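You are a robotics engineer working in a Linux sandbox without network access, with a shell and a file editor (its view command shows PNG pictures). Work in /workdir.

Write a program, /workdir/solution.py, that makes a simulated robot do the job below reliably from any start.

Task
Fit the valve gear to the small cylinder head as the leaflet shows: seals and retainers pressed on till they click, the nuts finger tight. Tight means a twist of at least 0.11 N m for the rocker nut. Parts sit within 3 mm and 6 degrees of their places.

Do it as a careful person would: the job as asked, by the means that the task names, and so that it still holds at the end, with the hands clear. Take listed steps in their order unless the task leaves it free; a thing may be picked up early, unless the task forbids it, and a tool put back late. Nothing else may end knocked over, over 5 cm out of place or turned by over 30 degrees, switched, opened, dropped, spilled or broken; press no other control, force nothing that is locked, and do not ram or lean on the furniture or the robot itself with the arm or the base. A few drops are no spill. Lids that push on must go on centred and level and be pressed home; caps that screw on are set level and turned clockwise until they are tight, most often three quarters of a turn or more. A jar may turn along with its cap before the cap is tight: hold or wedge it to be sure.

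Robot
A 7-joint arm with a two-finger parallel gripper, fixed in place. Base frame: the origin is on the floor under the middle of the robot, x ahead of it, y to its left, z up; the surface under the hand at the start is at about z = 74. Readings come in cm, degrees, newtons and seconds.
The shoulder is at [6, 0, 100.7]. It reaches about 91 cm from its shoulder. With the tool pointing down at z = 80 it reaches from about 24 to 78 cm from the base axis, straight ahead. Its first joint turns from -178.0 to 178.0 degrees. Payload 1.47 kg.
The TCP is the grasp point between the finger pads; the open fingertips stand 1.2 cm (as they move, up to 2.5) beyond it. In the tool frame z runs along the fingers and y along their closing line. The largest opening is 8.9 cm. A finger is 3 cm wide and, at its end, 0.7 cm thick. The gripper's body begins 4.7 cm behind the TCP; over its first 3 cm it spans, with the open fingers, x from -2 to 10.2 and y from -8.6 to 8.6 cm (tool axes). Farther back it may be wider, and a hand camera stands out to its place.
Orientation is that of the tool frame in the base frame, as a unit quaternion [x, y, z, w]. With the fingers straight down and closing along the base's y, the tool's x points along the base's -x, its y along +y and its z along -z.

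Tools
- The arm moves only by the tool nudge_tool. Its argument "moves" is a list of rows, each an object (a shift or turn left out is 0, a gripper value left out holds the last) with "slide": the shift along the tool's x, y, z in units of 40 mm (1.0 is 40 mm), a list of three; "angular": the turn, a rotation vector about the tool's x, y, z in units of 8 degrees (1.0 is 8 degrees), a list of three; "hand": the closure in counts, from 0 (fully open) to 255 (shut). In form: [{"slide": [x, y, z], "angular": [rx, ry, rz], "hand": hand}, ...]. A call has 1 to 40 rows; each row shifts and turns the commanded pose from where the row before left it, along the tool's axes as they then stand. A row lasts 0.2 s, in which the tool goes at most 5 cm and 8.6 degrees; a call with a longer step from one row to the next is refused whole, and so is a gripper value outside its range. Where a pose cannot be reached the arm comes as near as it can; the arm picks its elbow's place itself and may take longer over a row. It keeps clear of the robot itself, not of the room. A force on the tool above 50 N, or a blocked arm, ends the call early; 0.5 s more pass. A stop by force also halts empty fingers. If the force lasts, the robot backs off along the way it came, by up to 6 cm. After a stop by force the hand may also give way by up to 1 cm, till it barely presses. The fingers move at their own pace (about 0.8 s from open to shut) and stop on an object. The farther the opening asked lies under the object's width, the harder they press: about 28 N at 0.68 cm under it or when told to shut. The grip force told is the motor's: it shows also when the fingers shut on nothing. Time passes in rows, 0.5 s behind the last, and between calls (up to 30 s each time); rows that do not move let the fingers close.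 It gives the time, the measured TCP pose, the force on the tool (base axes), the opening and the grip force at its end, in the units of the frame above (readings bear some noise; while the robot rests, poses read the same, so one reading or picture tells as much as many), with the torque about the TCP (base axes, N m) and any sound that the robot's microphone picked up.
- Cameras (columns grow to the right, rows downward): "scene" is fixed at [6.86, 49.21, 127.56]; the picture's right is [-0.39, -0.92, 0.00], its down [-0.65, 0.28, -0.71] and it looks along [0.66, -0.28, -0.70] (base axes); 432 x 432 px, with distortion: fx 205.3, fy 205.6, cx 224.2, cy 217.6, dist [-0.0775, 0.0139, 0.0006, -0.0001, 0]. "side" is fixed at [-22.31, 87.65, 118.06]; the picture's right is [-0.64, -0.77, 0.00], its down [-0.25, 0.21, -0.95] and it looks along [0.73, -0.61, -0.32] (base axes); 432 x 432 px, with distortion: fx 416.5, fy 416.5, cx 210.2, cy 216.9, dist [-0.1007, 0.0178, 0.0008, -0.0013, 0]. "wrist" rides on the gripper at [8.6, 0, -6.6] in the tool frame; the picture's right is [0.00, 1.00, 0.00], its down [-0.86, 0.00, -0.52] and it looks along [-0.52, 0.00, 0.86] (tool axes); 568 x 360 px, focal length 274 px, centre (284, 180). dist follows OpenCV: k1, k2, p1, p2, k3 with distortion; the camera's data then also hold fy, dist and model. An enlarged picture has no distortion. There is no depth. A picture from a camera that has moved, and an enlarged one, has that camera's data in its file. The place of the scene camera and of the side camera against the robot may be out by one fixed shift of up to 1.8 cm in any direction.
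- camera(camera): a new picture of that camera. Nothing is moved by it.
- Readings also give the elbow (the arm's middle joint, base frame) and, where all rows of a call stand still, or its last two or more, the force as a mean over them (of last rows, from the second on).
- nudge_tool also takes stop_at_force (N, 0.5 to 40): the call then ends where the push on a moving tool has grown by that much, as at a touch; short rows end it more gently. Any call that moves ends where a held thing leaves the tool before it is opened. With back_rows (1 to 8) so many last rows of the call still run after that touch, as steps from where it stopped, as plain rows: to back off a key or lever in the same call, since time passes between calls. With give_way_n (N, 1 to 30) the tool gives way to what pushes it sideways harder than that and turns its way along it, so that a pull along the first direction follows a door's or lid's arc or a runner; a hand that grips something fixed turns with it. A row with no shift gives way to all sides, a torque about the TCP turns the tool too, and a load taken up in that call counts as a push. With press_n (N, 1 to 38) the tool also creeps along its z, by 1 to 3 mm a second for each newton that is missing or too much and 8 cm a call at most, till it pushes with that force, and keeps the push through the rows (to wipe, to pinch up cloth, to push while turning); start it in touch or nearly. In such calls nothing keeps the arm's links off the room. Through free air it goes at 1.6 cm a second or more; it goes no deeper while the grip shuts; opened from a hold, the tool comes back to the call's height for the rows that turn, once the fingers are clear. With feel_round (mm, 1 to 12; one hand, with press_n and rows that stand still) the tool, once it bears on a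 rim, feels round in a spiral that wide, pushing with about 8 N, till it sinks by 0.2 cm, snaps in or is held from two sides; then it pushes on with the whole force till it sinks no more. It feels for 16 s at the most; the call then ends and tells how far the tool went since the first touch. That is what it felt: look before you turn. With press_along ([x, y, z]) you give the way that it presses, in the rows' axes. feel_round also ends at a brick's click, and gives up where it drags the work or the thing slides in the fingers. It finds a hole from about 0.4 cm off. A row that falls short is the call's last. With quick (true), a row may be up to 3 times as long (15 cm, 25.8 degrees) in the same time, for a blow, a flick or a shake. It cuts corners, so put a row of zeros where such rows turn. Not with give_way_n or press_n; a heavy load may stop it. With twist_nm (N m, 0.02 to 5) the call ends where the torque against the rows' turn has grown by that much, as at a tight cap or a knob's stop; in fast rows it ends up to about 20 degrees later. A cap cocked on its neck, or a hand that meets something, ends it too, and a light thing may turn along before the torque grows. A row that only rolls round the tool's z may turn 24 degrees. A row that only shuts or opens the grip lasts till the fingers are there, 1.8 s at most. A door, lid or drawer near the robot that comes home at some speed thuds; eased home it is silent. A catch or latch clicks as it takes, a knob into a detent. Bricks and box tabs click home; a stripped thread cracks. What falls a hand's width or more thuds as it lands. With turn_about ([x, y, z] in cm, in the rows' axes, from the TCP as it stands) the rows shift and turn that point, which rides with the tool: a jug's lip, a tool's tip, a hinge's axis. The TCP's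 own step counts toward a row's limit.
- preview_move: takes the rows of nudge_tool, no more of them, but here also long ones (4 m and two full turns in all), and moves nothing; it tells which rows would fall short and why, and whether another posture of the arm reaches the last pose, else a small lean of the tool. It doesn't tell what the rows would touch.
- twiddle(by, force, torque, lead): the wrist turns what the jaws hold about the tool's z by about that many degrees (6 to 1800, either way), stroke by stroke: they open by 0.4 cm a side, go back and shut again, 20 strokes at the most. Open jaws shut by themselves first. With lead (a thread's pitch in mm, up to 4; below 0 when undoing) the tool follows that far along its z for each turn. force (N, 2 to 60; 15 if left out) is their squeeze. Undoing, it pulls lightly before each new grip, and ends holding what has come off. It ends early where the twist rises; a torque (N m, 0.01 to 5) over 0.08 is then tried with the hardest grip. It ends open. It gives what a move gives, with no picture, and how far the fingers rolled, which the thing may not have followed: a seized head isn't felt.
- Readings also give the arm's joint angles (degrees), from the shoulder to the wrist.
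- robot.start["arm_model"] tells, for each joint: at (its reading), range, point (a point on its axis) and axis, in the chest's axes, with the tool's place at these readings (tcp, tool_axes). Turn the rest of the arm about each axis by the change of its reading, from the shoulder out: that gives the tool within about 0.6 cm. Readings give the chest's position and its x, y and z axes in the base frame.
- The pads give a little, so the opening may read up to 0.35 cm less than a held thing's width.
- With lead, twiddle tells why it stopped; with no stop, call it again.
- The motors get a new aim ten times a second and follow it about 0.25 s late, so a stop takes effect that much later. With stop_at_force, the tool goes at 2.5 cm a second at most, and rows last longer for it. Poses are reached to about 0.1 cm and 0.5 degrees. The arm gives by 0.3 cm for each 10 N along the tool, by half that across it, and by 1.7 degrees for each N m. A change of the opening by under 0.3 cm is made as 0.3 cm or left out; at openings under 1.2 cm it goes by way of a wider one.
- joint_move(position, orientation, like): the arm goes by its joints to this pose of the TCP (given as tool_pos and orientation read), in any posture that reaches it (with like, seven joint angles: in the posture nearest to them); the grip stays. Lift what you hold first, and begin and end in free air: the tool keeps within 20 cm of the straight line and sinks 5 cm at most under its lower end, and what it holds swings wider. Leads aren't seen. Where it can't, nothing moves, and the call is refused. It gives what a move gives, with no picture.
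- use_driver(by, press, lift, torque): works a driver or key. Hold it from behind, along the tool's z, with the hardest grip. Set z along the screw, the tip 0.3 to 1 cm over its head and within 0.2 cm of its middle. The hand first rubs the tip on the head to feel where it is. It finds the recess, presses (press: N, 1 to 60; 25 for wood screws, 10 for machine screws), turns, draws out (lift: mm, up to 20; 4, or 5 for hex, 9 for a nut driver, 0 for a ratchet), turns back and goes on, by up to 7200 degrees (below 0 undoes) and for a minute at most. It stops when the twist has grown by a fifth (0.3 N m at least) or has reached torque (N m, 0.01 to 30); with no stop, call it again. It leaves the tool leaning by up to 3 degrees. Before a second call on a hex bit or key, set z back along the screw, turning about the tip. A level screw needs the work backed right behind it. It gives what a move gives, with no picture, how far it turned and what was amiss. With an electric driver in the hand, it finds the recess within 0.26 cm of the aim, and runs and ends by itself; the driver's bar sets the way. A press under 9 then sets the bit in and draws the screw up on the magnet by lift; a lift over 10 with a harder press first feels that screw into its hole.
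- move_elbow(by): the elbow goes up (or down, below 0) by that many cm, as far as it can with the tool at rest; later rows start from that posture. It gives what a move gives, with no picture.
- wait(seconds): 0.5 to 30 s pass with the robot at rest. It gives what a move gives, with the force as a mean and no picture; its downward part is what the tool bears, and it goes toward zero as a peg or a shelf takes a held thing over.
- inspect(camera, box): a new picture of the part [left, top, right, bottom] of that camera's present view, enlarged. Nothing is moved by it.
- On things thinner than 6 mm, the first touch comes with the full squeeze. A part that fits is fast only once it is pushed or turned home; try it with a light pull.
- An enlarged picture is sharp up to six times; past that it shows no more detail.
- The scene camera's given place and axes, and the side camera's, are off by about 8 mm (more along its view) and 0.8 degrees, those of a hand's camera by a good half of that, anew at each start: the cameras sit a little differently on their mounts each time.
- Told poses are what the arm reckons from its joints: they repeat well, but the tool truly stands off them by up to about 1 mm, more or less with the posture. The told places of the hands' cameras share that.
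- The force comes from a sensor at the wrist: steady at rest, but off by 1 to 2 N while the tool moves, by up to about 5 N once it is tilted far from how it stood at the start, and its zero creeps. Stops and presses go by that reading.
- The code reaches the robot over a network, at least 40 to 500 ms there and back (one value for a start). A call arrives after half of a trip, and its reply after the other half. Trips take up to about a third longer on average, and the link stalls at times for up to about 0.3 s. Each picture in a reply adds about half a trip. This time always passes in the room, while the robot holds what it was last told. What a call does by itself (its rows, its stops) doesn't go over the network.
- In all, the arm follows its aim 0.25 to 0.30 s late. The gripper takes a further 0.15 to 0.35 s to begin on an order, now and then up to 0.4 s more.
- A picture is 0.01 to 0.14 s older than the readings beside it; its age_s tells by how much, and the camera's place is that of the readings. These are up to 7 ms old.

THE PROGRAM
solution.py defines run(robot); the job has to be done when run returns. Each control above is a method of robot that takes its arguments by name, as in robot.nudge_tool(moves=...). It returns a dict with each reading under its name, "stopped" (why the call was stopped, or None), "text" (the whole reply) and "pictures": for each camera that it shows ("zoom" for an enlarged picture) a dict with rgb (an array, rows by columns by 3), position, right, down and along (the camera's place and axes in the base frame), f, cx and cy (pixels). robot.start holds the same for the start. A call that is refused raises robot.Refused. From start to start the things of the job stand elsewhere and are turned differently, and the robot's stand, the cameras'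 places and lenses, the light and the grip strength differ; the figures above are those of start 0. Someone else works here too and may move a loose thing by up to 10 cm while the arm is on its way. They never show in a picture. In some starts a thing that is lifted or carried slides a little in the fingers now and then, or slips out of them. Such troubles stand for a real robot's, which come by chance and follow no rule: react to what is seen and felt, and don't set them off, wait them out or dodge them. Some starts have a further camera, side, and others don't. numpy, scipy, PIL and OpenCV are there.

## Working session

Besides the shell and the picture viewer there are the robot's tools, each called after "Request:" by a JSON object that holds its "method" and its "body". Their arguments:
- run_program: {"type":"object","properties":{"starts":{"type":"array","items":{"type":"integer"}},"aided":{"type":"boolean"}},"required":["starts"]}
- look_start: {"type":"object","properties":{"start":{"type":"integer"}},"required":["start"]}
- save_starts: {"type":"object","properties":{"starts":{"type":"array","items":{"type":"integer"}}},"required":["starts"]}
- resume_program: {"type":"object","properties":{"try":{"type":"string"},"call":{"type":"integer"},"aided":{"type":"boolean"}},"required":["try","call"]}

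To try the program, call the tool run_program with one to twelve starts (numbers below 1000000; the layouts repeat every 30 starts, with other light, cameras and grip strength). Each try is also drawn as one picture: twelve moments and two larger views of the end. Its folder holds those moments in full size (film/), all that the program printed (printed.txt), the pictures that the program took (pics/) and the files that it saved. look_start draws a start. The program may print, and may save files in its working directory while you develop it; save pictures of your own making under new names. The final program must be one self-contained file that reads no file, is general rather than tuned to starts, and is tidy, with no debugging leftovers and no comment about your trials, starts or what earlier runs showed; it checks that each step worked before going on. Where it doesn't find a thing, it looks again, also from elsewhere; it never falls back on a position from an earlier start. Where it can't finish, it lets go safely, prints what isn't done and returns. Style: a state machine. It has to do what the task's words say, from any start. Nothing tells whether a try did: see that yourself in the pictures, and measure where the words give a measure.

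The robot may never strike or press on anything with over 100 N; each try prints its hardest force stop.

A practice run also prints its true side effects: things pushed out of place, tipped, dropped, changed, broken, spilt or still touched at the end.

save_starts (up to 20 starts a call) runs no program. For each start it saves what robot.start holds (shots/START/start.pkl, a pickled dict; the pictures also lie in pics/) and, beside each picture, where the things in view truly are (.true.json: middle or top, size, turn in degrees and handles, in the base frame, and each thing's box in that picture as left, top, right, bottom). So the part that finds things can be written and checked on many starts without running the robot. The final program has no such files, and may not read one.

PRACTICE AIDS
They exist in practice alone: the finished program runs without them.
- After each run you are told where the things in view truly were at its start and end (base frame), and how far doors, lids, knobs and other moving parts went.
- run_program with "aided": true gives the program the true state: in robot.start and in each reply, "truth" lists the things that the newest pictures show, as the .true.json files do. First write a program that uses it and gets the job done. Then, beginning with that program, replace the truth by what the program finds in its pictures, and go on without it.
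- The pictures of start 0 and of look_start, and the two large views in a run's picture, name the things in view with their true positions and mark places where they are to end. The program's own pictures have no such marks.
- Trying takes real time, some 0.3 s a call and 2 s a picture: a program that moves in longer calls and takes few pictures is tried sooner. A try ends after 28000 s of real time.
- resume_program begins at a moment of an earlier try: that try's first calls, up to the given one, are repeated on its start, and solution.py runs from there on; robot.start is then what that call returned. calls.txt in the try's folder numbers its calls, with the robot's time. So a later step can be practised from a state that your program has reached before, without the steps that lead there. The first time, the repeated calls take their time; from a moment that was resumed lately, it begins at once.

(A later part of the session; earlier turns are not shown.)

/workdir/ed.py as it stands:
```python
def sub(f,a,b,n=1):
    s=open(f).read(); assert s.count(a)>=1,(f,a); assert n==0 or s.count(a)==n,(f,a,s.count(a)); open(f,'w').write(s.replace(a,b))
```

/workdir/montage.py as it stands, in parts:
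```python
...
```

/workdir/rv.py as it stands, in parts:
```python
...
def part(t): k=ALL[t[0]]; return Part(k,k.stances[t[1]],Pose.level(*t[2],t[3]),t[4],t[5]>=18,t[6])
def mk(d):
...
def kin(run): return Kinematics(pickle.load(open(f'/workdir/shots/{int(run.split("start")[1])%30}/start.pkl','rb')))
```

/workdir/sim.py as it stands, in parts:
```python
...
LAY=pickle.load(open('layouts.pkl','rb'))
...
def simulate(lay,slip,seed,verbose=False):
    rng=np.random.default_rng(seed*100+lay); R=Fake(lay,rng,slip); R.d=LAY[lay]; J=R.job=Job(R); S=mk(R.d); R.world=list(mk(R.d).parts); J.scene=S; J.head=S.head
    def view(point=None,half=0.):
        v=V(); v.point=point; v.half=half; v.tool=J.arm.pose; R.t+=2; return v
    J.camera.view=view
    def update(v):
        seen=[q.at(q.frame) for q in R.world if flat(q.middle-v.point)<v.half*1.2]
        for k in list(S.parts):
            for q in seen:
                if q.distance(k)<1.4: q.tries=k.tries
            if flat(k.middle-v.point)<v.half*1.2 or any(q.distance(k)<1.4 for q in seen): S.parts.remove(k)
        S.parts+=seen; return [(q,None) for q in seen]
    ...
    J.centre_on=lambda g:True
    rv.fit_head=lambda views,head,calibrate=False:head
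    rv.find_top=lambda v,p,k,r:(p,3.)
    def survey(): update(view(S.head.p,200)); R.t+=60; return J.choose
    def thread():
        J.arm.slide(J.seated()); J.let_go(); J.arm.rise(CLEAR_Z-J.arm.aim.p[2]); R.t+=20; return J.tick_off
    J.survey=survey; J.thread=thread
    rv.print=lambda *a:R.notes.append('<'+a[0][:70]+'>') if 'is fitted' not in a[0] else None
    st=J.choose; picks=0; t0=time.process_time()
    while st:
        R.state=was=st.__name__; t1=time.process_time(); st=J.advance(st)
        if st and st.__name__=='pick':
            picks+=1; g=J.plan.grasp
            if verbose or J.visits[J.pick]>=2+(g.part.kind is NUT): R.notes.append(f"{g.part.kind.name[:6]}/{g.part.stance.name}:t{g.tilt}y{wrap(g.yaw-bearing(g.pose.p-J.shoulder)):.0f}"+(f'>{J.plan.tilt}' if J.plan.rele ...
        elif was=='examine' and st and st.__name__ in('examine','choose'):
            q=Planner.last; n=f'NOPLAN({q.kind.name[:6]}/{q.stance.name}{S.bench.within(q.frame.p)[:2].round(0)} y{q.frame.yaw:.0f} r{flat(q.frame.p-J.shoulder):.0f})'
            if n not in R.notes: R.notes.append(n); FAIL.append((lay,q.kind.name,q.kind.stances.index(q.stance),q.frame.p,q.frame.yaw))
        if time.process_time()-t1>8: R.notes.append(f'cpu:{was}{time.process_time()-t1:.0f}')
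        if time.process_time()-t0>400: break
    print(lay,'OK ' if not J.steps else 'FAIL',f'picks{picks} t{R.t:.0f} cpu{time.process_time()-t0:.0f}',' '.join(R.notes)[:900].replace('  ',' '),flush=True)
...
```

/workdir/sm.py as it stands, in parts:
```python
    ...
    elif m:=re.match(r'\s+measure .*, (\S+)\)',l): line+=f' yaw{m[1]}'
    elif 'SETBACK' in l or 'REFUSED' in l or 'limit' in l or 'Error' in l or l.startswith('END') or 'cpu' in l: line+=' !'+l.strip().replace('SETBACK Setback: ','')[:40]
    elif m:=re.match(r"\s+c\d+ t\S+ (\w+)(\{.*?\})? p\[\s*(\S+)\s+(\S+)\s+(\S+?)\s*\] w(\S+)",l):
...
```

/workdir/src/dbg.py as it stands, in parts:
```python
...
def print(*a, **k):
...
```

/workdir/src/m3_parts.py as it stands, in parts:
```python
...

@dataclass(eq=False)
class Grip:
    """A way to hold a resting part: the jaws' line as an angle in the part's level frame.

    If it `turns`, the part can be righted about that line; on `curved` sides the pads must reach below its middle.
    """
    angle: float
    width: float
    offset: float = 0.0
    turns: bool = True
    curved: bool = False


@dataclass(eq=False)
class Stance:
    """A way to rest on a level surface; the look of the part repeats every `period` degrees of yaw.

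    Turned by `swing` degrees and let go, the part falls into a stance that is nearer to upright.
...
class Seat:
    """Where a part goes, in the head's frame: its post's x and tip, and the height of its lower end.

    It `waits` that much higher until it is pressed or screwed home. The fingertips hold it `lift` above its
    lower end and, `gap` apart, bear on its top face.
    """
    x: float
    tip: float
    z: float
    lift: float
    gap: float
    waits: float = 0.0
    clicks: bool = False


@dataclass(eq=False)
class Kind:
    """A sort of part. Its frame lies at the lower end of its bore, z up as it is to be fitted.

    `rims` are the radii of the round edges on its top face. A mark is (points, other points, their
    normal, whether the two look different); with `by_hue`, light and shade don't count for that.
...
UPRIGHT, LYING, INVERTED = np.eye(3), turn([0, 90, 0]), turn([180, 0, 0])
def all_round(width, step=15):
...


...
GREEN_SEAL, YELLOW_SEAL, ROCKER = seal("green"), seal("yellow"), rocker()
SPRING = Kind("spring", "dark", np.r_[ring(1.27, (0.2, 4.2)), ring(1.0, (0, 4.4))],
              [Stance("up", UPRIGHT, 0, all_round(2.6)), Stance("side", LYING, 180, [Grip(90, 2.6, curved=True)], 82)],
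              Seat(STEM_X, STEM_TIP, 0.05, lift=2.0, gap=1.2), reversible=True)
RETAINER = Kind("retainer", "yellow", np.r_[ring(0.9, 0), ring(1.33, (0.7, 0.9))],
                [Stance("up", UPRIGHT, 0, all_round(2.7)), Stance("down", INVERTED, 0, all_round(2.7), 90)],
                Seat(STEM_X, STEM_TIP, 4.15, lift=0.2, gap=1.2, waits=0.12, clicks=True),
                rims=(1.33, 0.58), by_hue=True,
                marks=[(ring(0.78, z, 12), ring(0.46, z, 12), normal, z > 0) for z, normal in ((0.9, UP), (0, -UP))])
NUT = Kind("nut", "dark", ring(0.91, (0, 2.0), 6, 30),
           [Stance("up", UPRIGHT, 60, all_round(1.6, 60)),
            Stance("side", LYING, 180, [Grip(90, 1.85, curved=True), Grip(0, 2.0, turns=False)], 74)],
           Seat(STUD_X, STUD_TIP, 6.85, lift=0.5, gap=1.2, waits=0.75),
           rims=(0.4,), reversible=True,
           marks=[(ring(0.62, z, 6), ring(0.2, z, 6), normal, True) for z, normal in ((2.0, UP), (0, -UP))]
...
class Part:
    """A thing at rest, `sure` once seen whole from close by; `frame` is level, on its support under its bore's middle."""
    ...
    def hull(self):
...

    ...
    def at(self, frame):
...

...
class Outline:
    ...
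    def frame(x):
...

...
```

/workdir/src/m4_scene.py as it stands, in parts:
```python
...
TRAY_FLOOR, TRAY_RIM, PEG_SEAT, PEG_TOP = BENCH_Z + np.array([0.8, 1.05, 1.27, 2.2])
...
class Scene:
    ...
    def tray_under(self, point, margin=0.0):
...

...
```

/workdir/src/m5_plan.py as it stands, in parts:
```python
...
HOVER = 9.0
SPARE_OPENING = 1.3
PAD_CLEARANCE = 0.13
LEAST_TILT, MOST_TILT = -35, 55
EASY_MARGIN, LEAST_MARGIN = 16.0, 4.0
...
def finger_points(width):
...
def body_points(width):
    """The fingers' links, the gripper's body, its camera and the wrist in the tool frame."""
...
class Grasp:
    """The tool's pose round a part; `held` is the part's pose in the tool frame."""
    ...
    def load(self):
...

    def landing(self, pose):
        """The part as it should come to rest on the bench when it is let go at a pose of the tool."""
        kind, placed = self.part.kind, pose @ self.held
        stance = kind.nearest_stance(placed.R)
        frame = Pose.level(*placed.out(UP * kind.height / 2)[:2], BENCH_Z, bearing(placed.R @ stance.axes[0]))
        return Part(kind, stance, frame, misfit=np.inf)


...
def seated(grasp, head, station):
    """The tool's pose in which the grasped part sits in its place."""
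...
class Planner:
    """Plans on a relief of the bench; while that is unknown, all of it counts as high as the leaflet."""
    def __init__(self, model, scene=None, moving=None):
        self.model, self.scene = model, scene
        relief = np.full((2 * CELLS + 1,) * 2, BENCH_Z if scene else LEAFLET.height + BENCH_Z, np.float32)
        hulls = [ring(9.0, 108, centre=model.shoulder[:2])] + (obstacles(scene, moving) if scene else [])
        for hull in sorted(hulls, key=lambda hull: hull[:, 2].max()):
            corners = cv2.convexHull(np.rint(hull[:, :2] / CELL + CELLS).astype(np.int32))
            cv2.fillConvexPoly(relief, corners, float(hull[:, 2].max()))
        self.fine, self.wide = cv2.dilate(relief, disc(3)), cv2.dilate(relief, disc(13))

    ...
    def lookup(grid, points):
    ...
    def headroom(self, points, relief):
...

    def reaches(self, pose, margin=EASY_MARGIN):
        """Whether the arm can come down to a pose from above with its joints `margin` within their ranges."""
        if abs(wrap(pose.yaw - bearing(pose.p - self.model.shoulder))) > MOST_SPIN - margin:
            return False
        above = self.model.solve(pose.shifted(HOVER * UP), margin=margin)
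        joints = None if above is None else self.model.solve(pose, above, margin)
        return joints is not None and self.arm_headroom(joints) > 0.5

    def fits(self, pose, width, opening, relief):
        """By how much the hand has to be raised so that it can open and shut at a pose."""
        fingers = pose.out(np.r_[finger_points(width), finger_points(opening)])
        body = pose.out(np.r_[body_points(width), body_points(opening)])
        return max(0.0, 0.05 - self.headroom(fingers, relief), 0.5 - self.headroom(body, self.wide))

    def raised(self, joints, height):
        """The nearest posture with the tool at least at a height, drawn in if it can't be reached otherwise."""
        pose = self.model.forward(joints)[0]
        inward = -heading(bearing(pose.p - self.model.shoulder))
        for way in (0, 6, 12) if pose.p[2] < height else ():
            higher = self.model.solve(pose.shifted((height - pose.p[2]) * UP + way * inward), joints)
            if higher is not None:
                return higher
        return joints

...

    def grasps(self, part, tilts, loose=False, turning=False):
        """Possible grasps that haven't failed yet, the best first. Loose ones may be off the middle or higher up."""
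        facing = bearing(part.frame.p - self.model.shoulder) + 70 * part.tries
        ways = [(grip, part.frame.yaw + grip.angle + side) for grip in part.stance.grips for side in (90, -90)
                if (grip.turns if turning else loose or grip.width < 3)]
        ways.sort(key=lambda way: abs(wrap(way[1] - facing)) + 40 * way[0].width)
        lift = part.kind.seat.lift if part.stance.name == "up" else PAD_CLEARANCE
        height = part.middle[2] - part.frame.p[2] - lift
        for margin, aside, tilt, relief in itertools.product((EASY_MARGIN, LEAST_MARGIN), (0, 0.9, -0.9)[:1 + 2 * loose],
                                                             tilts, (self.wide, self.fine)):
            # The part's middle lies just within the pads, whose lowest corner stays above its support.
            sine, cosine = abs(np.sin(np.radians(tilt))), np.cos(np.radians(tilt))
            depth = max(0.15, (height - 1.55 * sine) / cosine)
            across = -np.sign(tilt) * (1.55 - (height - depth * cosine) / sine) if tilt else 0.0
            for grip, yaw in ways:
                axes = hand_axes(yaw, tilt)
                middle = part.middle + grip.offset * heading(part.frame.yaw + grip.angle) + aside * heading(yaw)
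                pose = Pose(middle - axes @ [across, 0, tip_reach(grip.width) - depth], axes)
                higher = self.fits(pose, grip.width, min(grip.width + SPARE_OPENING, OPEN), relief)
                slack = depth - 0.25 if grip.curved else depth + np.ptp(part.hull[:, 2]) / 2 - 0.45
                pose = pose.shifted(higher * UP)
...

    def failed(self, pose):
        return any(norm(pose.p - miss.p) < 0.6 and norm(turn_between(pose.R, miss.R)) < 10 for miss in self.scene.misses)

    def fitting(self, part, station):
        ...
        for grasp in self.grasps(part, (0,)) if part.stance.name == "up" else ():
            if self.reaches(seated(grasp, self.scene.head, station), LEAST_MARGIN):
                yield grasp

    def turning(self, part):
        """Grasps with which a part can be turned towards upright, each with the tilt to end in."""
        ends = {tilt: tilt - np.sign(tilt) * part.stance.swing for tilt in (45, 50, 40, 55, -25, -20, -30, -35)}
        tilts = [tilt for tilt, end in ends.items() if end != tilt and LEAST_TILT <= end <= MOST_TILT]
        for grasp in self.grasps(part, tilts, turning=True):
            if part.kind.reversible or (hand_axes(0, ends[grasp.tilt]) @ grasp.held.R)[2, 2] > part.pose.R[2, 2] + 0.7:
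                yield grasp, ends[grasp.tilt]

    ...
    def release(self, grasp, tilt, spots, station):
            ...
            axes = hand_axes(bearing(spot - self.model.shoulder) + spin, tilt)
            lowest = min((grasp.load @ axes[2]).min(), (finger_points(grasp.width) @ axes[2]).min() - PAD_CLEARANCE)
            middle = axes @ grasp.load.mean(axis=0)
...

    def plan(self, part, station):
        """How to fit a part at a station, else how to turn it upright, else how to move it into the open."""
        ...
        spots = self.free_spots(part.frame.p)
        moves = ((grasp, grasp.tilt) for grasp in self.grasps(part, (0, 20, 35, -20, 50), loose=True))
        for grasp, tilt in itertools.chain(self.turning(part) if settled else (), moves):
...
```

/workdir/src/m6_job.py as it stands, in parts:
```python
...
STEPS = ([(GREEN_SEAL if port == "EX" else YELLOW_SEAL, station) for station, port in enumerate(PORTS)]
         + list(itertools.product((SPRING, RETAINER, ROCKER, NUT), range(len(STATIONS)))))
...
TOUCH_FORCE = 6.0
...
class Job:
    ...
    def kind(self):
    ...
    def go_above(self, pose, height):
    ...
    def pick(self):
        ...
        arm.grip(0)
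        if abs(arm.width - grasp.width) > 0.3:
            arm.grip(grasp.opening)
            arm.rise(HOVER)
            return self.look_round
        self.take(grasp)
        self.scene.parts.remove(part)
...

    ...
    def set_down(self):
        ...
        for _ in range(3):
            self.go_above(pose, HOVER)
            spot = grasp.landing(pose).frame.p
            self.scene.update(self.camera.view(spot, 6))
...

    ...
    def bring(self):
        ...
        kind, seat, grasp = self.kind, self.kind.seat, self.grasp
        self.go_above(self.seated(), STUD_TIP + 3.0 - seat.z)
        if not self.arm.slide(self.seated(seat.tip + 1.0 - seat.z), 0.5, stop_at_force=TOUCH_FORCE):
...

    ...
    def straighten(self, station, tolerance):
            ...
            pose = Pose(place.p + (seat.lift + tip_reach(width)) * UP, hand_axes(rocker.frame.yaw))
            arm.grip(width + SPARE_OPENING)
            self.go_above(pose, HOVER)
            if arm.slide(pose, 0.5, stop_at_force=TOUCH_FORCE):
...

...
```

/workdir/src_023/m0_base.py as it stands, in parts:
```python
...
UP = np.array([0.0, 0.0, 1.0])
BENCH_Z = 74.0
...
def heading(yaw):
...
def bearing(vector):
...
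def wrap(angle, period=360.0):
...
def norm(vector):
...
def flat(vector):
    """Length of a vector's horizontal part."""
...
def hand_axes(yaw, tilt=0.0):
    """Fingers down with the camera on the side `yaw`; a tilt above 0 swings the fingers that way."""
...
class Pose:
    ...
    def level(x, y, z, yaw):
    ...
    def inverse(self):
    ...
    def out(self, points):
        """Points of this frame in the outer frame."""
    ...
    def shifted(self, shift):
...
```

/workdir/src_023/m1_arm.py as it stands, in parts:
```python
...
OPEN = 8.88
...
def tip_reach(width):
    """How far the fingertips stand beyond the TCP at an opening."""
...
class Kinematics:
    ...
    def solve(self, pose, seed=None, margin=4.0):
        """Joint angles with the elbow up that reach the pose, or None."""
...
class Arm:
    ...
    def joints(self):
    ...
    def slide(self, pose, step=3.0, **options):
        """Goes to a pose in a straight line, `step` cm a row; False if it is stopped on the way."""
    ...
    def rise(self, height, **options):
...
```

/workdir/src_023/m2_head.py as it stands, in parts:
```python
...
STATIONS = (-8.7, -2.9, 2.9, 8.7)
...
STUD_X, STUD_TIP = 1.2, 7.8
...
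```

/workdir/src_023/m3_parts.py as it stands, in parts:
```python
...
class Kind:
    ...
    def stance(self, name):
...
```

View /workdir/v/a.png

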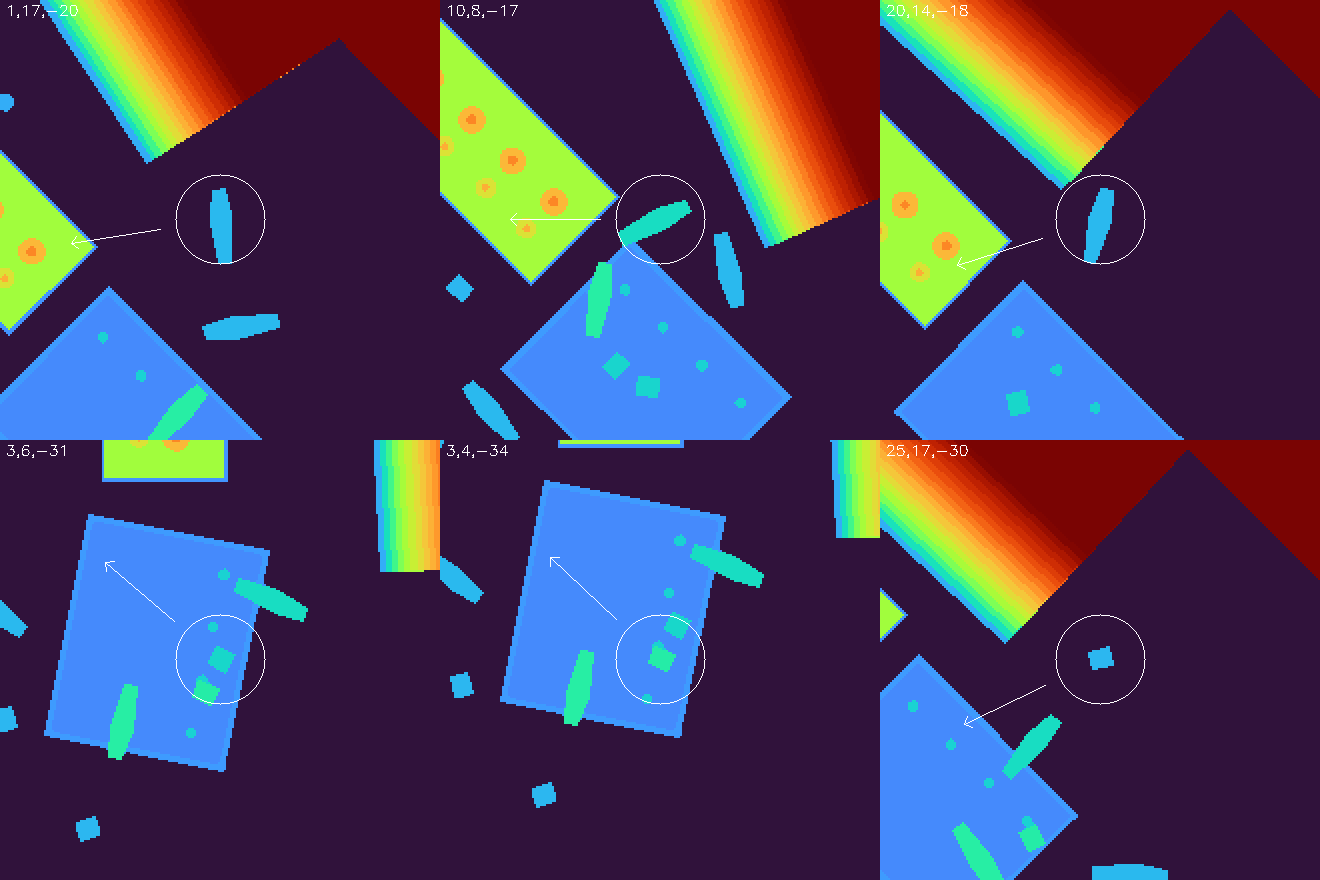

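```bash
cd /workdir && export OMP_NUM_THREADS=1 OPENBLAS_NUM_THREADS=1; python3 - <<'P'
from ed import sub
sub('src/m1_arm.py','''                return joints
            jacobian''','''                return joints
            if norm(error) > 2.0 and step > 22:
                break
            jacobian''')
sub('src/m3_parts.py','all_round(2.7), 90)','all_round(2.7), 96)')
f='src/m5_plan.py'
sub(f,'''    width: float
    yaw: float
    tilt: float
    pose: Pose
    held: Pose

    @property
    def opening(self):
        return min(self.width + SPARE_OPENING, OPEN)
''','''    width: float
    opening: float
    yaw: float
    tilt: float
    pose: Pose
    held: Pose
''')
sub(f,'SPARE_OPENING = 1.3\n','SPARE_OPENING, LEAST_SPARE = 1.3, 0.7\n')
s=open(f).read()
a=s.index('    def fits(self'); b=s.index('    def raised')
s=s[:a]+'''    def fits(self, pose, width, opening, relief):
        """By how much the hand has to be raised so that it can open and shut at a pose."""
        widths = np.linspace(width, opening, int((opening - width) / 1.5) + 2).round(1)
        fingers = pose.out(np.concatenate([finger_points(width) for width in widths]))
        body = pose.out(np.r_[body_points(widths[0]), body_points(widths[-1])])
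        return max(0.0, 0.05 - self.headroom(fingers, relief), 0.5 - self.headroom(body, self.wide))

'''+s[b:]
a=s.index('    def grasps(self'); b=s.index('    def failed')
s=s[:a]+'''    def grasps(self, part, tilts, styles=(Style(),), turning=False):
        """Possible grasps that haven't failed yet, the best first."""
        facing = bearing(part.frame.p - self.model.shoulder) + 70 * part.tries
        for style, margin, tilt, relief in itertools.product(styles, (EASY_MARGIN, LEAST_MARGIN), tilts,
                                                             (self.wide, self.fine)):
            ways = [(grip, part.frame.yaw + grip.angle + side + style.skew) for grip in part.stance.grips
                    for side in (90, -90) if (grip.turns if turning else grip.width < 3 or style.loose and not style.skew)]
            for grip, yaw in sorted(ways, key=lambda way: abs(wrap(way[1] - facing)) + 40 * way[0].width):
                grasp, slack = grasp_of(part, grip, yaw, tilt, style)
                higher = self.fits(grasp.pose, grasp.width, grasp.opening, relief)
                if higher <= slack * (style.loose and relief is self.fine):
                    grasp.raise_by(higher)
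                    if not self.failed(grasp.pose) and self.reaches(grasp.pose, margin):
                        yield grasp

'''+s[b:]
s=s.replace('''@dataclass
class Plan:''','''@dataclass(frozen=True)
class Style:
    """How a grasp may depart from the proper one. A `loose` one, which only moves a part, may be higher up.

    It may also be `aside` of the part's middle, or `skew`, so that the part turns into line as the jaws shut.
    """
    loose: bool = False
    aside: float = 0.0
    skew: float = 0.0
    spare: float = SPARE_OPENING


LOOSE_STYLES = sorted((Style(True, aside, skew, spare) for aside in (0, 0.9, -0.9) for skew in (0, 20, -20, 40, -40)
                       for spare in (SPARE_OPENING, LEAST_SPARE)),
                      key=lambda style: abs(style.aside) + abs(style.skew) / 20 - 4 * style.spare)


def grasp_of(part, grip, yaw, tilt, style):
    """A grasp, and by how much it could be raised and still hold.

    The part's middle lies just within the pads, whose lowest corner stays above its support.
    """
    height = part.middle[2] - part.frame.p[2] - (part.kind.seat.lift if part.stance.name == "up" else PAD_CLEARANCE)
    sine, cosine = abs(np.sin(np.radians(tilt))), np.cos(np.radians(tilt))
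    depth = max(0.15, (height - 1.55 * sine) / cosine)
    across = -np.sign(tilt) * (1.55 - (height - depth * cosine) / sine) if tilt else 0.0
    axes = hand_axes(yaw, tilt)
    middle = part.middle + grip.offset * heading(part.frame.yaw + grip.angle) + style.aside * heading(yaw)
    pose = Pose(middle - axes @ [across, 0, tip_reach(grip.width) - depth], axes)
    skew = np.radians(abs(style.skew))
    span = min(grip.width / np.cos(skew) + (3.1 + 2 * abs(style.aside)) * np.tan(skew), np.ptp(part.hull @ axes[:, 1]))
    aligned = part.at(part.frame @ Pose.level(0, 0, 0, style.skew))
    grasp = Grasp(part, grip.width, min(max(span, grip.width) + style.spare, OPEN), yaw, tilt, pose,
                  pose.inverse() @ aligned.pose)
    return grasp, max(0.0, depth - 0.25 if grip.curved else depth + np.ptp(part.hull[:, 2]) / 2 - 0.45)


@dataclass
class Plan:''')
s=s.replace('''    def landing(self''','''    def raise_by(self, height):
        self.pose = self.pose.shifted(height * UP)
        self.held = self.held.shifted(-height * self.pose.R[2])

    def landing(self''')
s=s.replace('''        ends = {tilt: tilt - np.sign(tilt) * part.stance.swing for tilt in (45, 50, 40, 55, -25, -20, -30, -35)}
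        tilts = [tilt for tilt, end in ends.items() if end != tilt and LEAST_TILT <= end <= MOST_TILT]
''','''        swing = part.stance.swing
        more = max(0.0, swing + LEAST_TILT - MOST_TILT) / 2
        least, most = LEAST_TILT - more, MOST_TILT + more
        ends = {tilt: tilt - np.sign(tilt) * swing for tilt in (45, 50, 40, most, -25, -20, -30, least)}
        tilts = [tilt for tilt, end in ends.items() if swing and least <= end <= most]
''')
s=s.replace('self.grasps(part, (0, 20, 35, -20, 50), loose=True))','self.grasps(part, (0, 20, 35, -20, 10, 50), LOOSE_STYLES))')
s=s.replace('(finger_points(grasp.width) @ axes[2])','(finger_points(round(grasp.width, 1)) @ axes[2])')
open(f,'w').write(s)
f='src/m6_job.py'
sub(f,'''        if abs(arm.width - grasp.width) > 0.3:
            arm.grip(grasp.opening)
            arm.rise(HOVER)
            return self.look_round
''','''        least, most = (grasp.width - 0.3, grasp.width + 0.3) if not self.plan.release else (
            0.62 * min(grip.width for grip in part.stance.grips), grasp.opening - 0.4)
        if not least < arm.width < most:
            arm.grip(grasp.opening)
            arm.rise(HOVER)
            return self.look_round
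        grasp.width = arm.width
''')
P
(python3 sim.py 0 0 1 3 9 10 > /tmp/s1.txt 2>&1 & python3 sim.py 0 0 20 22 25 8 > /tmp/s2.txt 2>&1; wait); cat /tmp/s1.txt /tmp/s2.txt; python3 - <<'P'
from rv import *
L=pickle.load(open('layouts.pkl','rb'))
for s in L:
    for p in L[s]['parts']:
        if p[0]=='retainer' and p[1]: print(s,p)
P
```

```text
1 OK  picks31 t1522 cpu5 yellow/up:t0y3 rocker/up:t0y35
3 OK  picks29 t1443 cpu4 
9 OK  picks31 t1526 cpu4 
10 OK  picks31 t1529 cpu4 
20 FAIL picks50 t1951 cpu210 yellow/up:t0y-5 nut/up:t20y18>20 nut/up:t20y-1>20 nut/up:t20y13>20 nut/up:t20y17>20 nut/up:t20y2>20 nut/up:t20y11>20 nut/up:t20y17>20 nut/up:t20y11>20 nut/up:t20y14>20 nut/up:t20y26>20 nut/up:t20y6>20 nut/up:t20y21>20 nut/up:t20y13>20 nut/up:t20y11>20 nut/up:t20y19>20 nut/up:t20y10>20 nut/up:t20y13>20 nut/up:t20y19>20 nut/up:t20y10>20 nut/up:t20y10>20 nut/up:t20y21>20 nut/up:t20y14>20 nut/up:t20y19>20 nut/up:t20y15>20 <Stopped, as it got no further after many attempts. Not done: nut 1, nu>
22 OK  picks36 t1703 cpu12 yellow/side:t45y-89>-27 yellow/up:t0y-4 yellow/up:t0y-6
25 OK  picks32 t1525 cpu7 green /up:t0y7
8 OK  picks32 t1523 cpu7 NOPLAN(yellow/side[16. 34.] y-136 r74) NOPLAN(spring/up[15. 36.] y0 r74) yellow/up:t0y4
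9 ('retainer', 1, array([ 35.2 , -35.51,  75.27]), 0.0, 0.03, 25.0, 0)
9 ('retainer', 1, array([ 39.09, -31.62,  75.27]), 0.0, 0.03, 25.0, 0)
13 ('retainer', 1, array([35.2 , 42.52, 75.27]), 0.0, 0.03, 25.0, 0)
13 ('retainer', 1, array([39.06, 38.67, 75.27]), 0.0, 0.03, 25.0, 0)
22 ('retainer', 1, array([20.99, 56.73, 75.27]), 0.0, 0.03, 25.0, 0)
22 ('retainer', 1, array([24.86, 52.87, 75.27]), 0.0, 0.03, 25.0, 0)
```

```bash
cd /workdir && export OMP_NUM_THREADS=1 OPENBLAS_NUM_THREADS=1; python3 sm.py 023_start39 8 11 | cut -c1-200; python3 sm.py 023_start43 8 11 | cut -c1-200; python3 - <<'P'
from rv import *
L=pickle.load(open('layouts.pkl','rb'))
for s in sorted(L):
    S=mk(L[s]); K=kin(f'start{s}'); out=[]
    r=[flat(S.head.out([STUD_X,y,0])-K.shoulder) for y in STATIONS]
    if max(r)>62 or min(r)<40:
        y=STATIONS[int(np.argmax(r))]
        for z in (88,90.5,92,94.5,97,99.5,102):
            ms=[m for m in (0,4,10,16) if K.solve(Pose(np.r_[S.head.out([STUD_X,y,0])[:2],z],hand_axes(S.head.yaw)),margin=m) is not None]
            out.append(f'{z}:{max(ms,default=None)}')
        print(s,np.round(r),round(S.head.yaw),round(bearing(S.head.p-K.shoulder)),out)
P
```

```text
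##### 023_start39
c378 s8 exam retainer/up(-5,20) p80 up:t0y5r46 p81 w2.69 p82 p83 top(-0.09,-0.02,3.01) z8.28 FEEL6.73 z6.75 T7.65 T7.52 snap
c414 s9 exam retainer/up(-5,25) p84 up:t0y-1r46 p85 w2.69 p86 p87 top(-0.02,-0.02,3.03) z8.15 FEEL6.73 z6.81 T7.64 T7.52 snap
c450 s10 exam retainer/up(-5,31) p88 up:t0y7r46 p89 w2.59 p90 p91 top(-0.09,-0.01,2.84) z8.24 FEEL6.83 z6.79 T7.65 T7.53 snap
c486 s11 exam retainer/up(-5,36) p92 up:t0y0r47 p93 w2.59 p94 p95 top(-0.07,-0.02,2.79) z8.25 FEEL6.8 z6.82 T7.66 T7.53 snap
##### 023_start43
c319 s8 exam retainer/up(-5,20) p58 up:t0y-5r51 p59 w2.68 p60 p61 top(-0.07,0.,3.23) z8.16 FEEL6.82 z6.85 T7.7 T7.61 snap
c355 s9 exam retainer/up(-5,25) p62 up:t0y-11r52 p63 w2.68 p64 p65 top(0.04,-0.,3.22) z8.17 FEEL6.77 z6.82 T7.69 T7.59 snap
c391 s10 exam retainer/up(-5,31) p66 up:t0y-16r53 p67 w2.68 p68 p69 top(-0.04,-0.,3.03) z8.27 FEEL7.54 z7.54 T7.68 T7.57 snap
c425 s11 exam retainer/up(-5,36) p70 up:t0y-7r55 p71 w2.59 p72 p73 top(-0.06,0.,3.05) z8.26 FEEL6.79 z6.79 T7.69 T7.56 snap
3 [62. 60. 58. 56.] 0 -20 ['88:16', '90.5:16', '92:16', '94.5:16', '97:16', '99.5:16', '102:16']
10 [65. 61. 57. 54.] 45 7 ['88:16', '90.5:16', '92:16', '94.5:16', '97:16', '99.5:16', '102:16']
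11 [65. 63. 61. 60.] 0 -14 ['88:16', '90.5:16', '92:16', '94.5:16', '97:16', '99.5:16', '102:16']
20 [68. 66. 64. 63.] 45 26 ['88:16', '90.5:16', '92:16', '94.5:16', '97:16', '99.5:None', '102:None']
```

```bash
cd /workdir && export OMP_NUM_THREADS=1 OPENBLAS_NUM_THREADS=1; python3 - <<'P'
from ed import sub
sub('src/m3_parts.py','''    clicks: bool = False

''','''    clicks: bool = False

    @property
    def hover(self):
        """How high above its place the part is brought in."""
        return STUD_TIP + 3.0 - self.z

''')
f='src/m5_plan.py'
sub(f,'def reaches(self, pose, margin=EASY_MARGIN):','def reaches(self, pose, margin=EASY_MARGIN, hover=HOVER):')
sub(f,'pose.shifted(HOVER * UP), margin=margin)','pose.shifted(hover * UP), margin=margin)')
sub(f,'station), LEAST_MARGIN):','station), LEAST_MARGIN, part.kind.seat.hover):')
f='src/m6_job.py'
sub(f,'self.go_above(self.seated(), STUD_TIP + 3.0 - seat.z)','self.go_above(self.seated(), seat.hover)')
sub(f,'''            self.go_above(pose, HOVER)
            if arm.slide(pose, 0.5, stop_at_force=TOUCH_FORCE):''','''            self.go_above(pose, seat.hover)
            if arm.slide(pose, 0.5, stop_at_force=TOUCH_FORCE):''')
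sub(f,'''                arm.grip(width + SPARE_OPENING)
            arm.rise(HOVER)''','''                arm.grip(width + SPARE_OPENING)
            arm.rise(seat.hover)''')
sub('sim.py',"J.scene=S; J.head=S.head","J.scene=S; J.head=S.head\n    for q in R.world+S.parts:\n        if q.kind is RETAINER: q.stance=RETAINER.stances[0]")
sub('sim.py','''    st=J.choose; picks=0''','''    tr0=J.travel
    def travel(pose,planner):
        ok=tr0(pose,planner)
        if not ok and R.state in('pick','set_down','bring'): R.notes.append(f'NOWAY({R.state} q{J.arm.joints.round(0).astype(int).tolist()} to r{flat(pose.p-J.shoulder):.0f} z{pose.p[2]:.0f} y{wrap(pose.yaw-bearing(pose.p-J.shoulder)):.0f} ik{R.K.solve(pose) is not None})')
        return ok
    J.travel=travel
    st=J.choose; picks=0''')
sub('sim.py','J.visits[J.pick]>=2+(g.part.kind is NUT)','J.visits[J.pick]>=3+(slip>0)')
P
(python3 sim.py 0.04 1 $(seq 0 14) > /tmp/s1.txt 2>&1 & python3 sim.py 0.04 1 $(seq 15 29) > /tmp/s2.txt 2>&1; wait); cat /tmp/s1.txt /tmp/s2.txt | sed -E 's/<Setback: the [a-z ]+ has slipped.>//g' | awk '{ if ($2=="OK") gsub(/\[drop [^]]*\]\]/,"d"); print }' | cut -c1-600
```

```text
0 OK  picks33 t1683 cpu6 d  d 
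1 OK  picks34 t1697 cpu6 d  yellow/side:t45y-100>-27 yellow/up:t0y-6
2 OK  picks30 t1460 cpu5 
3 OK  picks35 t1876 cpu6 d  d  d  nut/up:t0y-9 d 
4 OK  picks32 t1533 cpu7 
5 OK  picks36 t1958 cpu6 d  d  d  rocker/up:t0y-51 d  d 
6 OK  picks31 t1546 cpu7 d 
7 OK  picks30 t1465 cpu5 
8 OK  picks35 t1694 cpu8 NOPLAN(yellow/side[16. 34.] y-136 r74) NOPLAN(spring/up[15. 36.] y0 r74) d  nut/up:t0y-56
9 OK  picks34 t1865 cpu5 d  d  d  rocker/side:t45y-68>-30 rocker/up:t0y90 d 
10 OK  picks31 t1527 cpu5 
11 OK  picks32 t1640 cpu6 d  nut/up:t0y1 d  nut/side:t45y76>-29 nut/up:t0y-59
12 OK  picks37 t1881 cpu8 d  d  d  nut/up:t0y-62
13 OK  picks31 t1550 cpu6 d 
14 OK  picks36 t1843 cpu6 d  d  d  nut/up:t0y-55
15 OK  picks42 t2197 cpu8 d  d  d  rocker/side:t45y-1>-30 rocker/up:t0y81 d  d 
16 OK  picks39 t2066 cpu7 d  yellow/up:t0y1 d  d  d  NOWAY(set_down q[-24, 18, 0, 164, -23, -60, -1] to r40 z86 y127 ikTrue) <Setback: there is no way to the next place.> retain/down:t58.0y-69>-38.0 retain/up:t0y16 d 
17 OK  picks37 t1872 cpu7 d  d  d 
18 FAIL picks3 t448 cpu155 [drop yellow/down [ 8. -6.]]  NOPLAN(yellow/down[ 8. -6.] y-154 r62) <Stopped, as it got no further after many attempts. Not done: yellow se>
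19 FAIL picks3 t434 cpu161 [drop yellow/up [ 7. 11.]]  NOPLAN(yellow/up[ 7. 11.] y-23 r65) <Stopped, as it got no further after many attempts. Not done: yellow se>
20 OK  picks40 t2103 cpu8 d  d  rocker/up:t0y-80 d  d  d 
21 FAIL picks22 t1099 cpu9 [drop spring/side [-8. 8.]]  NOPLAN(spring/side[-8. 8.] y-85 r47) NOPLAN(nut/side[-11.  7.] y106 r44) NOPLAN(nut/side[-12.  1.] y67 r44) NOPLAN(nut/side[-13.  2.] y-60 r43) NOPLAN(nut/side[-13.  1.] y-59 r43) NOPLAN(nut/side[-13.  1.] y-61 r43) nut/side:t0y-52>0(way) NOPLAN(nut/side[-13.  1.] y-71 r43) nut/side:t0y-29>0(way) NOPLAN(nut/side[-13.  1.] y-48 r43) nut/side:t0y-53>0(way) nut/side:t0y-137>0(way) NOPLAN(nut/side[-12.  2.] y-64 r44) nut/side:t0y-50>0(way) NOPLAN(nut/side[-13.  1.] y21 r43) nut/side:t0y-44>0(way) NOPLAN(nut/side[-13.  2.] y28 r43) nut/side:t0
22 OK  picks37 t2005 cpu12 d  d  d  yellow/up:t0y4 d  d 
23 FAIL picks19 t1311 cpu23 [drop retain/up [-1. 32.]]  [drop rocker/down [8. 8.]]  NOPLAN(rocker/down[8. 8.] y-71 r59) <Stopped, as it got no further after many attempts. Not done: rocker ar>
24 OK  picks38 t1991 cpu7 d  rocker/up:t0y90 d  d  d 
25 OK  picks38 t1890 cpu8 d  green /up:t0y-1 d  d 
26 OK  picks40 t1997 cpu8 d  green /up:t0y-6 d  d  rocker/up:t0y-91
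27 OK  picks32 t1631 cpu8 d 
28 OK  picks40 t2086 cpu12 d  NOPLAN(green /down[-8. 9.] y-135 r47) NOPLAN(spring/up[-11. 12.] y0 r45) green /side:t45y-94>-27 green /up:t0y-0 d  d  d  nut/up:t0y-47
29 OK  picks35 t1634 cpu6 rocker/up:t0y-46 rocker/up:t0y-126>0 rocker/up:t0y-27
```

```bash
cd /workdir && for r in $(cd runs; ls -d 02[0-3]_*); do awk -v r=$r '/^== /{st=$2} /    c[0-9]+ t/{a[n++%4]=$0} /has slipped/{print r, st, $0; for(i=n-3;i<n;i++) print substr(a[i%4],1,150); want=1} want&&/    part /{print; want=0}' runs/$r/log.txt; done | sed -e 's/  */ /g; s/SETBACK Setback: //; s/F\[[^]]*\]//' | cut -c1-140 | head -80
```

```text
023_start32 pick the spring has slipped.
 c303 t474.1 nudge{'stop_at_force': 6.0} p[-11.02 47.18 -2.05] w3.87  
 c304 t475.5 nudge{'hand': 0.0} p[-11.03 47.18 -2.03] w2.59  
 c305 t476.8 nudge p[-11.05 47.16 6.95] w0.0  {'stop': 'stopped in row 3: the held thing left the tool; the commanded pose is no
 part spring/side at[-13.06 44.85 -0.01] yaw84 mf0.27 tr0
023_start40 bring the spring has slipped.
 c253 t413.6 nudge{'hand': 0.0} p[-9.95 29.21 -2.09] w2.52  
 c254 t414.9 nudge p[-10. 29.21 6.87] w2.52  
 c255 t416.7 joint p[-2.97 9.73 13.55] w0.0  {'heard': 'thud', 'stop': 'the held thing left the tool; the commanded pose is now 
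 part spring/side at[-4.23 16.26 -0.01] yaw-25 mf0.25 tr0
023_start40 pick the retainer has slipped.
 c429 t693.1 nudge{'stop_at_force': 6.0} p[ 5.22 26.7 -2.65] w4.0  
 c430 t694.6 nudge{'hand': 0.0} p[ 5.22 26.69 -2.64] w2.66  
 c431 t696.0 nudge p[ 5.16 26.71 6.43] w0.0  {'stop': 'stopped in row 3: the held thing left the tool; the commanded pose is now
 part retainer/down at[ 1.2 27.62 0.8 ] yaw0 mf0.07 tr0
023_start40 bring the retainer has slipped.
 c561 t899.1 nudge{'hand': 0.0} p[ 4.12 37.48 -2.63] w2.66  
 c562 t900.4 nudge p[ 4.06 37.49 6.38] w2.66  
 c563 t902.1 joint p[-1.18 11.15 12.72] w0.0  {'stop': 'the held thing left the tool; the commanded pose is now the measured one',
 part retainer/up at[ 3.74 34.48 0.8 ] yaw0 mf0.09 tr0
023_start40 pick the nut has slipped.
 c988 t1582.6 nudge{'stop_at_force': 6.0} p[-11.57 -8.21 -4.02] w3.46  
 c989 t1584.2 nudge{'hand': 0.0} p[-11.56 -8.21 -4. ] w2.02  
 c990 t1585.7 nudge p[-11.53 -8.25 5.05] w0.0  {'stop': 'stopped in row 3: the held thing left the tool; the commanded pose is
 part nut/up at[-11.67 -9.16 -0. ] yaw26 mf0.18 tr0
023_start43 pick the rocker arm has slipped.
 c564 t861.4 nudge{'stop_at_force': 6.0} p[ -9.13 -35.1 -4.07] w8.76  
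 c565 t863.3 nudge{'hand': 0.0} p[ -9.15 -35.11 -4.06] w7.6  
 c566 t864.9 nudge p[ -9.2 -35.08 4.96] w4.84  {'stop': 'stopped in row 3: the held thing left the tool; the commanded pose is
 part rocker arm/up at[ -9.98 -44.49 -0. ] yaw-36 mf0.04 tr0
023_start43 pick the rocker arm has slipped.
 c703 t1062.4 nudge{'stop_at_force': 6.0} p[-13.05 -16.74 -3.78] w3.44  
 c704 t1063.7 nudge{'hand': 0.0} p[-13.04 -16.74 -3.76] w2.16  
 c705 t1065.2 nudge p[-13.1 -16.73 5.27] w0.0  {'stop': 'stopped in row 3: the held thing left the tool; the commanded pose is 
 part rocker arm/down at[-16.52 -15.23 -0. ] yaw-136 mf0.06 tr0
023_start53 set_down the rocker arm has slipped.
 c665 t1054.3 nudge{'stop_at_force': 6.0} p[ 1.19 8.7 11.57] w2.16  
 c670 t1058.4 nudge p[ 1.17 8.74 15.61] w2.16  
 c671 t1062.4 joint p[ -7.69 -46.89 14.56] w0.0  {'heard': 'thud', 'stop': 'the held thing left the tool; the commanded pose is 
 part rocker arm/up at[ -3.05 -45.89 -0. ] yaw173 mf0.04 tr0
023_start53 pick the nut has slipped.
 c913 t1916.0 nudge{'stop_at_force': 6.0} p[ 13.08 -37.05 -3.47] w3.25  
 c914 t1917.6 nudge{'hand': 0.0} p[ 13.09 -37.09 -3.49] w1.85  
 c915 t1918.9 nudge p[ 13.03 -36.98 5.5 ] w1.33  
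 part nut/side at[ 3.85 -50.87 -0. ] yaw50 mf0.16 tr0
023_start57 pick the rocker arm has slipped.
 c582 t955.7 nudge{'stop_at_force': 6.0} p[ 2.58 -25.04 -1.93] w3.43  
 c583 t957.3 nudge{'hand': 0.0} p[ 2.55 -25.04 -1.9 ] w2.16  
 c584 t958.9 nudge p[ 2.56 -25.04 7.1 ] w0.0  {'stop': 'stopped in row 3: the held thing left the tool; the commanded pose is 
 part rocker arm/side at[ 2.28 -26.97 0.8 ] yaw-91 mf0.04 tr0
```

```bash
cd /workdir && export OMP_NUM_THREADS=1 OPENBLAS_NUM_THREADS=1; cat > t_cover.py <<'P'
from sim import *
rng=np.random.default_rng(int(sys.argv[1])); res=[]; t0=time.process_time(); worst=0
for i in range(int(sys.argv[2])):
    lay=int(rng.integers(30)); S=mk(LAY[lay]); K=kin(f'start{lay}'); step=int(rng.integers(20)); kind=STEPS[step][0]
    for k,s in STEPS[:step]: S.stacks[s].append(k)
    S.parts=[]; P=Planner(K,S)
    while 1:
        x,y=rng.uniform(-12,12),rng.uniform(-18,18); st=kind.stances[1] if kind is SPRING else kind.stances[rng.integers(len(kind.stances))]
        c=S.bench.out([x,y,0]); z=TRAY_FLOOR if S.tray_under(c) else BENCH_Z
        q=Part(kind,st,Pose.level(*c[:2],z,rng.uniform(-180,180)),.03,True); pts=np.concatenate([q.hull+(q.middle-q.hull)*f for f in (.15,.4,.7,1)])
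        if P.lookup(P.fine,pts).max()<z+.3: break
    S.parts=[q]; t1=time.process_time(); pl=Planner(K,S,q).plan(q,STEPS[step][1]); worst=max(worst,time.process_time()-t1)
    res.append(('front' if x<-6 else 'back' if x>6 else 'end',kind.name[-6:],pl is not None))
for key in (0,1): print({a:f'{sum(r[2] for r in res if r[key]==a)}/{sum(r[key]==a for r in res)}' for a in sorted({r[key] for r in res})})
print('cpu',round(time.process_time()-t0),'worst',round(worst))
P
(python3 t_cover.py 1 100 > /tmp/s1.txt 2>&1 & python3 t_cover.py 2 100 > /tmp/s2.txt 2>&1; wait); cat /tmp/s1.txt /tmp/s2.txt
```

```text
{'back': '33/41', 'end': '18/18', 'front': '41/41'}
{'er arm': '19/21', 'n seal': '10/12', 'nut': '20/22', 'spring': '20/22', 'tainer': '16/16', 'w seal': '7/7'}
cpu 26 worst 4
{'back': '35/44', 'end': '9/11', 'front': '44/45'}
{'er arm': '11/17', 'n seal': '9/9', 'nut': '18/20', 'spring': '22/26', 'tainer': '23/23', 'w seal': '5/5'}
cpu 21 worst 1
```

```bash
cd /workdir && export OMP_NUM_THREADS=1 OPENBLAS_NUM_THREADS=1; python3 - <<'P'
from ed import sub
sub('src/m3_parts.py','''              [Stance("up", UPRIGHT, 0, all_round(2.6)), Stance("side", LYING, 180, [Grip(90, 2.6, curved=True)], 82)],''','''              [Stance("up", UPRIGHT, 0, all_round(2.6)),
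               Stance("side", LYING, 180, [Grip(90, 2.6, curved=True), Grip(0, 4.4, turns=False)], 82)],''')
f='src/m5_plan.py'
sub(f,'''LOOSE_STYLES = sorted((Style(True, aside, skew, spare) for aside in (0, 0.9, -0.9) for skew in (0, 20, -20, 40, -40)
                       for spare in (SPARE_OPENING, LEAST_SPARE)),
                      key=lambda style: abs(style.aside) + abs(style.skew) / 20 - 4 * style.spare)
''','''LOOSE_STYLES = sorted((Style(True, side * aside, way * skew, spare) for aside in (0, 0.9, 2.2) for skew in (0, 20, 40)
                       for side in (1, -1)[:1 + bool(aside)] for way in (1, -1)[:1 + bool(skew)]
                       for spare in (SPARE_OPENING, LEAST_SPARE)),
                      key=lambda style: style.aside ** 2 + abs(style.skew) / 20 - 4 * style.spare)
''')
sub(f,'''                    for side in (90, -90) if (grip.turns if turning else grip.width < 3 or style.loose and not style.skew)]
''','''                    for side in (90, -90) if (grip.turns if turning else style.suits(part, grip))]
''')
sub(f,'''    spare: float = SPARE_OPENING

''','''    spare: float = SPARE_OPENING

    def suits(self, part, grip):
        if grip.width > 3:
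            return self.loose and not self.skew and abs(self.aside) < 1
        return abs(self.aside) < 1 or part.kind is ROCKER

''')
P
(python3 t_cover.py 1 100 > /tmp/s1.txt 2>&1 & python3 t_cover.py 2 100 > /tmp/s2.txt 2>&1; wait); cat /tmp/s1.txt /tmp/s2.txt; sed -i 's/cv2.dilate(relief, disc(13))/cv2.dilate(relief, disc(9))/' src/m5_plan.py; (python3 t_cover.py 1 100 > /tmp/s1.txt 2>&1 & python3 t_cover.py 2 100 > /tmp/s2.txt 2>&1; wait); cat /tmp/s1.txt /tmp/s2.txt;  sed -i 's/cv2.dilate(relief, disc(9))/cv2.dilate(relief, disc(13))/' src/m5_plan.py
```

```text
{'back': '35/41', 'end': '18/18', 'front': '41/41'}
{'er arm': '21/21', 'n seal': '10/12', 'nut': '20/22', 'spring': '20/22', 'tainer': '16/16', 'w seal': '7/7'}
cpu 26 worst 4
{'back': '36/44', 'end': '10/11', 'front': '45/45'}
{'er arm': '13/17', 'n seal': '9/9', 'nut': '18/20', 'spring': '23/26', 'tainer': '23/23', 'w seal': '5/5'}
cpu 23 worst 2
{'back': '35/41', 'end': '18/18', 'front': '41/41'}
{'er arm': '21/21', 'n seal': '10/12', 'nut': '20/22', 'spring': '20/22', 'tainer': '16/16', 'w seal': '7/7'}
cpu 23 worst 4
{'back': '40/44', 'end': '10/11', 'front': '45/45'}
{'er arm': '16/17', 'n seal': '9/9', 'nut': '18/20', 'spring': '24/26', 'tainer': '23/23', 'w seal': '5/5'}
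cpu 18 worst 1
```

```bash
cd /workdir && for r in $(cd runs; ls -d 023_*); do echo "$r surveys $(grep -c '^== survey' runs/$r/log.txt) $(python3 sm.py $r | grep look_round | grep -v 'w0.0' | cut -c1-110 | head -4 | tr '\n' ';')"; done; grep -h "SETBACK" runs/023_*/log.txt | sort | uniq -c; cat runs/023_start37/printed.txt | tail -5; ls runs/023_start37 | head -20
```

```text
023_start32 surveys 8 
023_start33 surveys 3 
023_start37 surveys 2 
023_start38 surveys 1 
023_start39 surveys 3 
023_start40 surveys 5 c477 s9 exam retainer/up(1,49) p86 look_round p87;
023_start43 surveys 4 c826 s15 exam rocker/up(-13,-17) p139 side:t0y39r55>0 p140 look_round p141;c1015 s15 exam rocker/up(-13,-17) p171 side:t0y-4r54>0 p172 look_round p173;
023_start46 surveys 3 
023_start53 surveys 3 
023_start57 surveys 3 c309 s7 exam spring/up(-13,9) p50 look_round p51;c612 s13 exam rocker/side(2,-27) p105 side:t0y85r37>0 p106 look_round p107;c705 s15 exam rocker/side(2,-27) p120 side:t0y85r37>0 p121 look_round p122;c715 s15 exam rocker/side(2,-27) p123 side:t0y78r37>0 p124 look_round p125;
023_start58 surveys 1 
023_start59 surveys 1 c255 s6 exam spring/up(-17,36) p44 up:t0y5r37 p45 look_round p46;
      2   SETBACK Setback: the nut has slipped.
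      2   SETBACK Setback: the retainer has slipped.
      4   SETBACK Setback: the rocker arm has slipped.
      2   SETBACK Setback: the spring has slipped.
     20   SETBACK Setback: there is no way to the next place.
The valve gear is fitted.
END left 0 calls 913 pics 139 t 2102.2
calls.txt
film
film.png
log.txt
pics
printed.txt
scenes.pkl
solution.py
v001.pkl
v002.pkl
v003.pkl
v004.pkl
v005.pkl
v006.pkl
v007.pkl
v008.pkl
v009.pkl
v010.pkl
v011.pkl
v012.pkl
```

```bash
cd /workdir && python3 sm.py 023_start40 8 11 | cut -c1-220
```

```text
##### 023_start40
c388 s8 exam retainer/up(6,21) p68 up:t0y16r53 p69 w2.66 p70 p71 top(0.05,-0.02,3.05) z6.88 T7.63 T7.52 snap
c420 s9 exam retainer/up(5,27) p72 up:t0y10r52 p73 w2.66 LEFT !the retainer has slipped.
c431 s9 reco
c435 s9 surv
c459 s9 exam retainer/down(1,28) p84 down:t55y-5r46>-35 w2.66 set_down p85
c477 s9 exam retainer/up(1,49) p86 look_round p87
c483 s9 exam retainer/up(3,50) p88 up:t0y-1r51 p89 w2.66 p90 p91 top(0.04,-0.02,3.15) z6.94 T7.66 T7.55 snap
c515 s10 exam retainer/up(5,32) p92 up:t0y4r51 p93 w2.66 p94 p95 top(0.05,-0.02,3.08) z8.24 FEEL6.79 z6.8 T7.65 T7.56 snap
c551 s11 exam retainer/up(4,38) p96 up:t0y-2r50 p97 w2.66 LEFT !the retainer has slipped.
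c563 s11 reco
c567 s11 surv
c591 s11 exam retainer/up(4,34) p108 up:t0y-74r49 p109 w2.63 p110 p111 top(-0.07,-0.02,3.09) z6.89 T7.66 T7.53 snap
```

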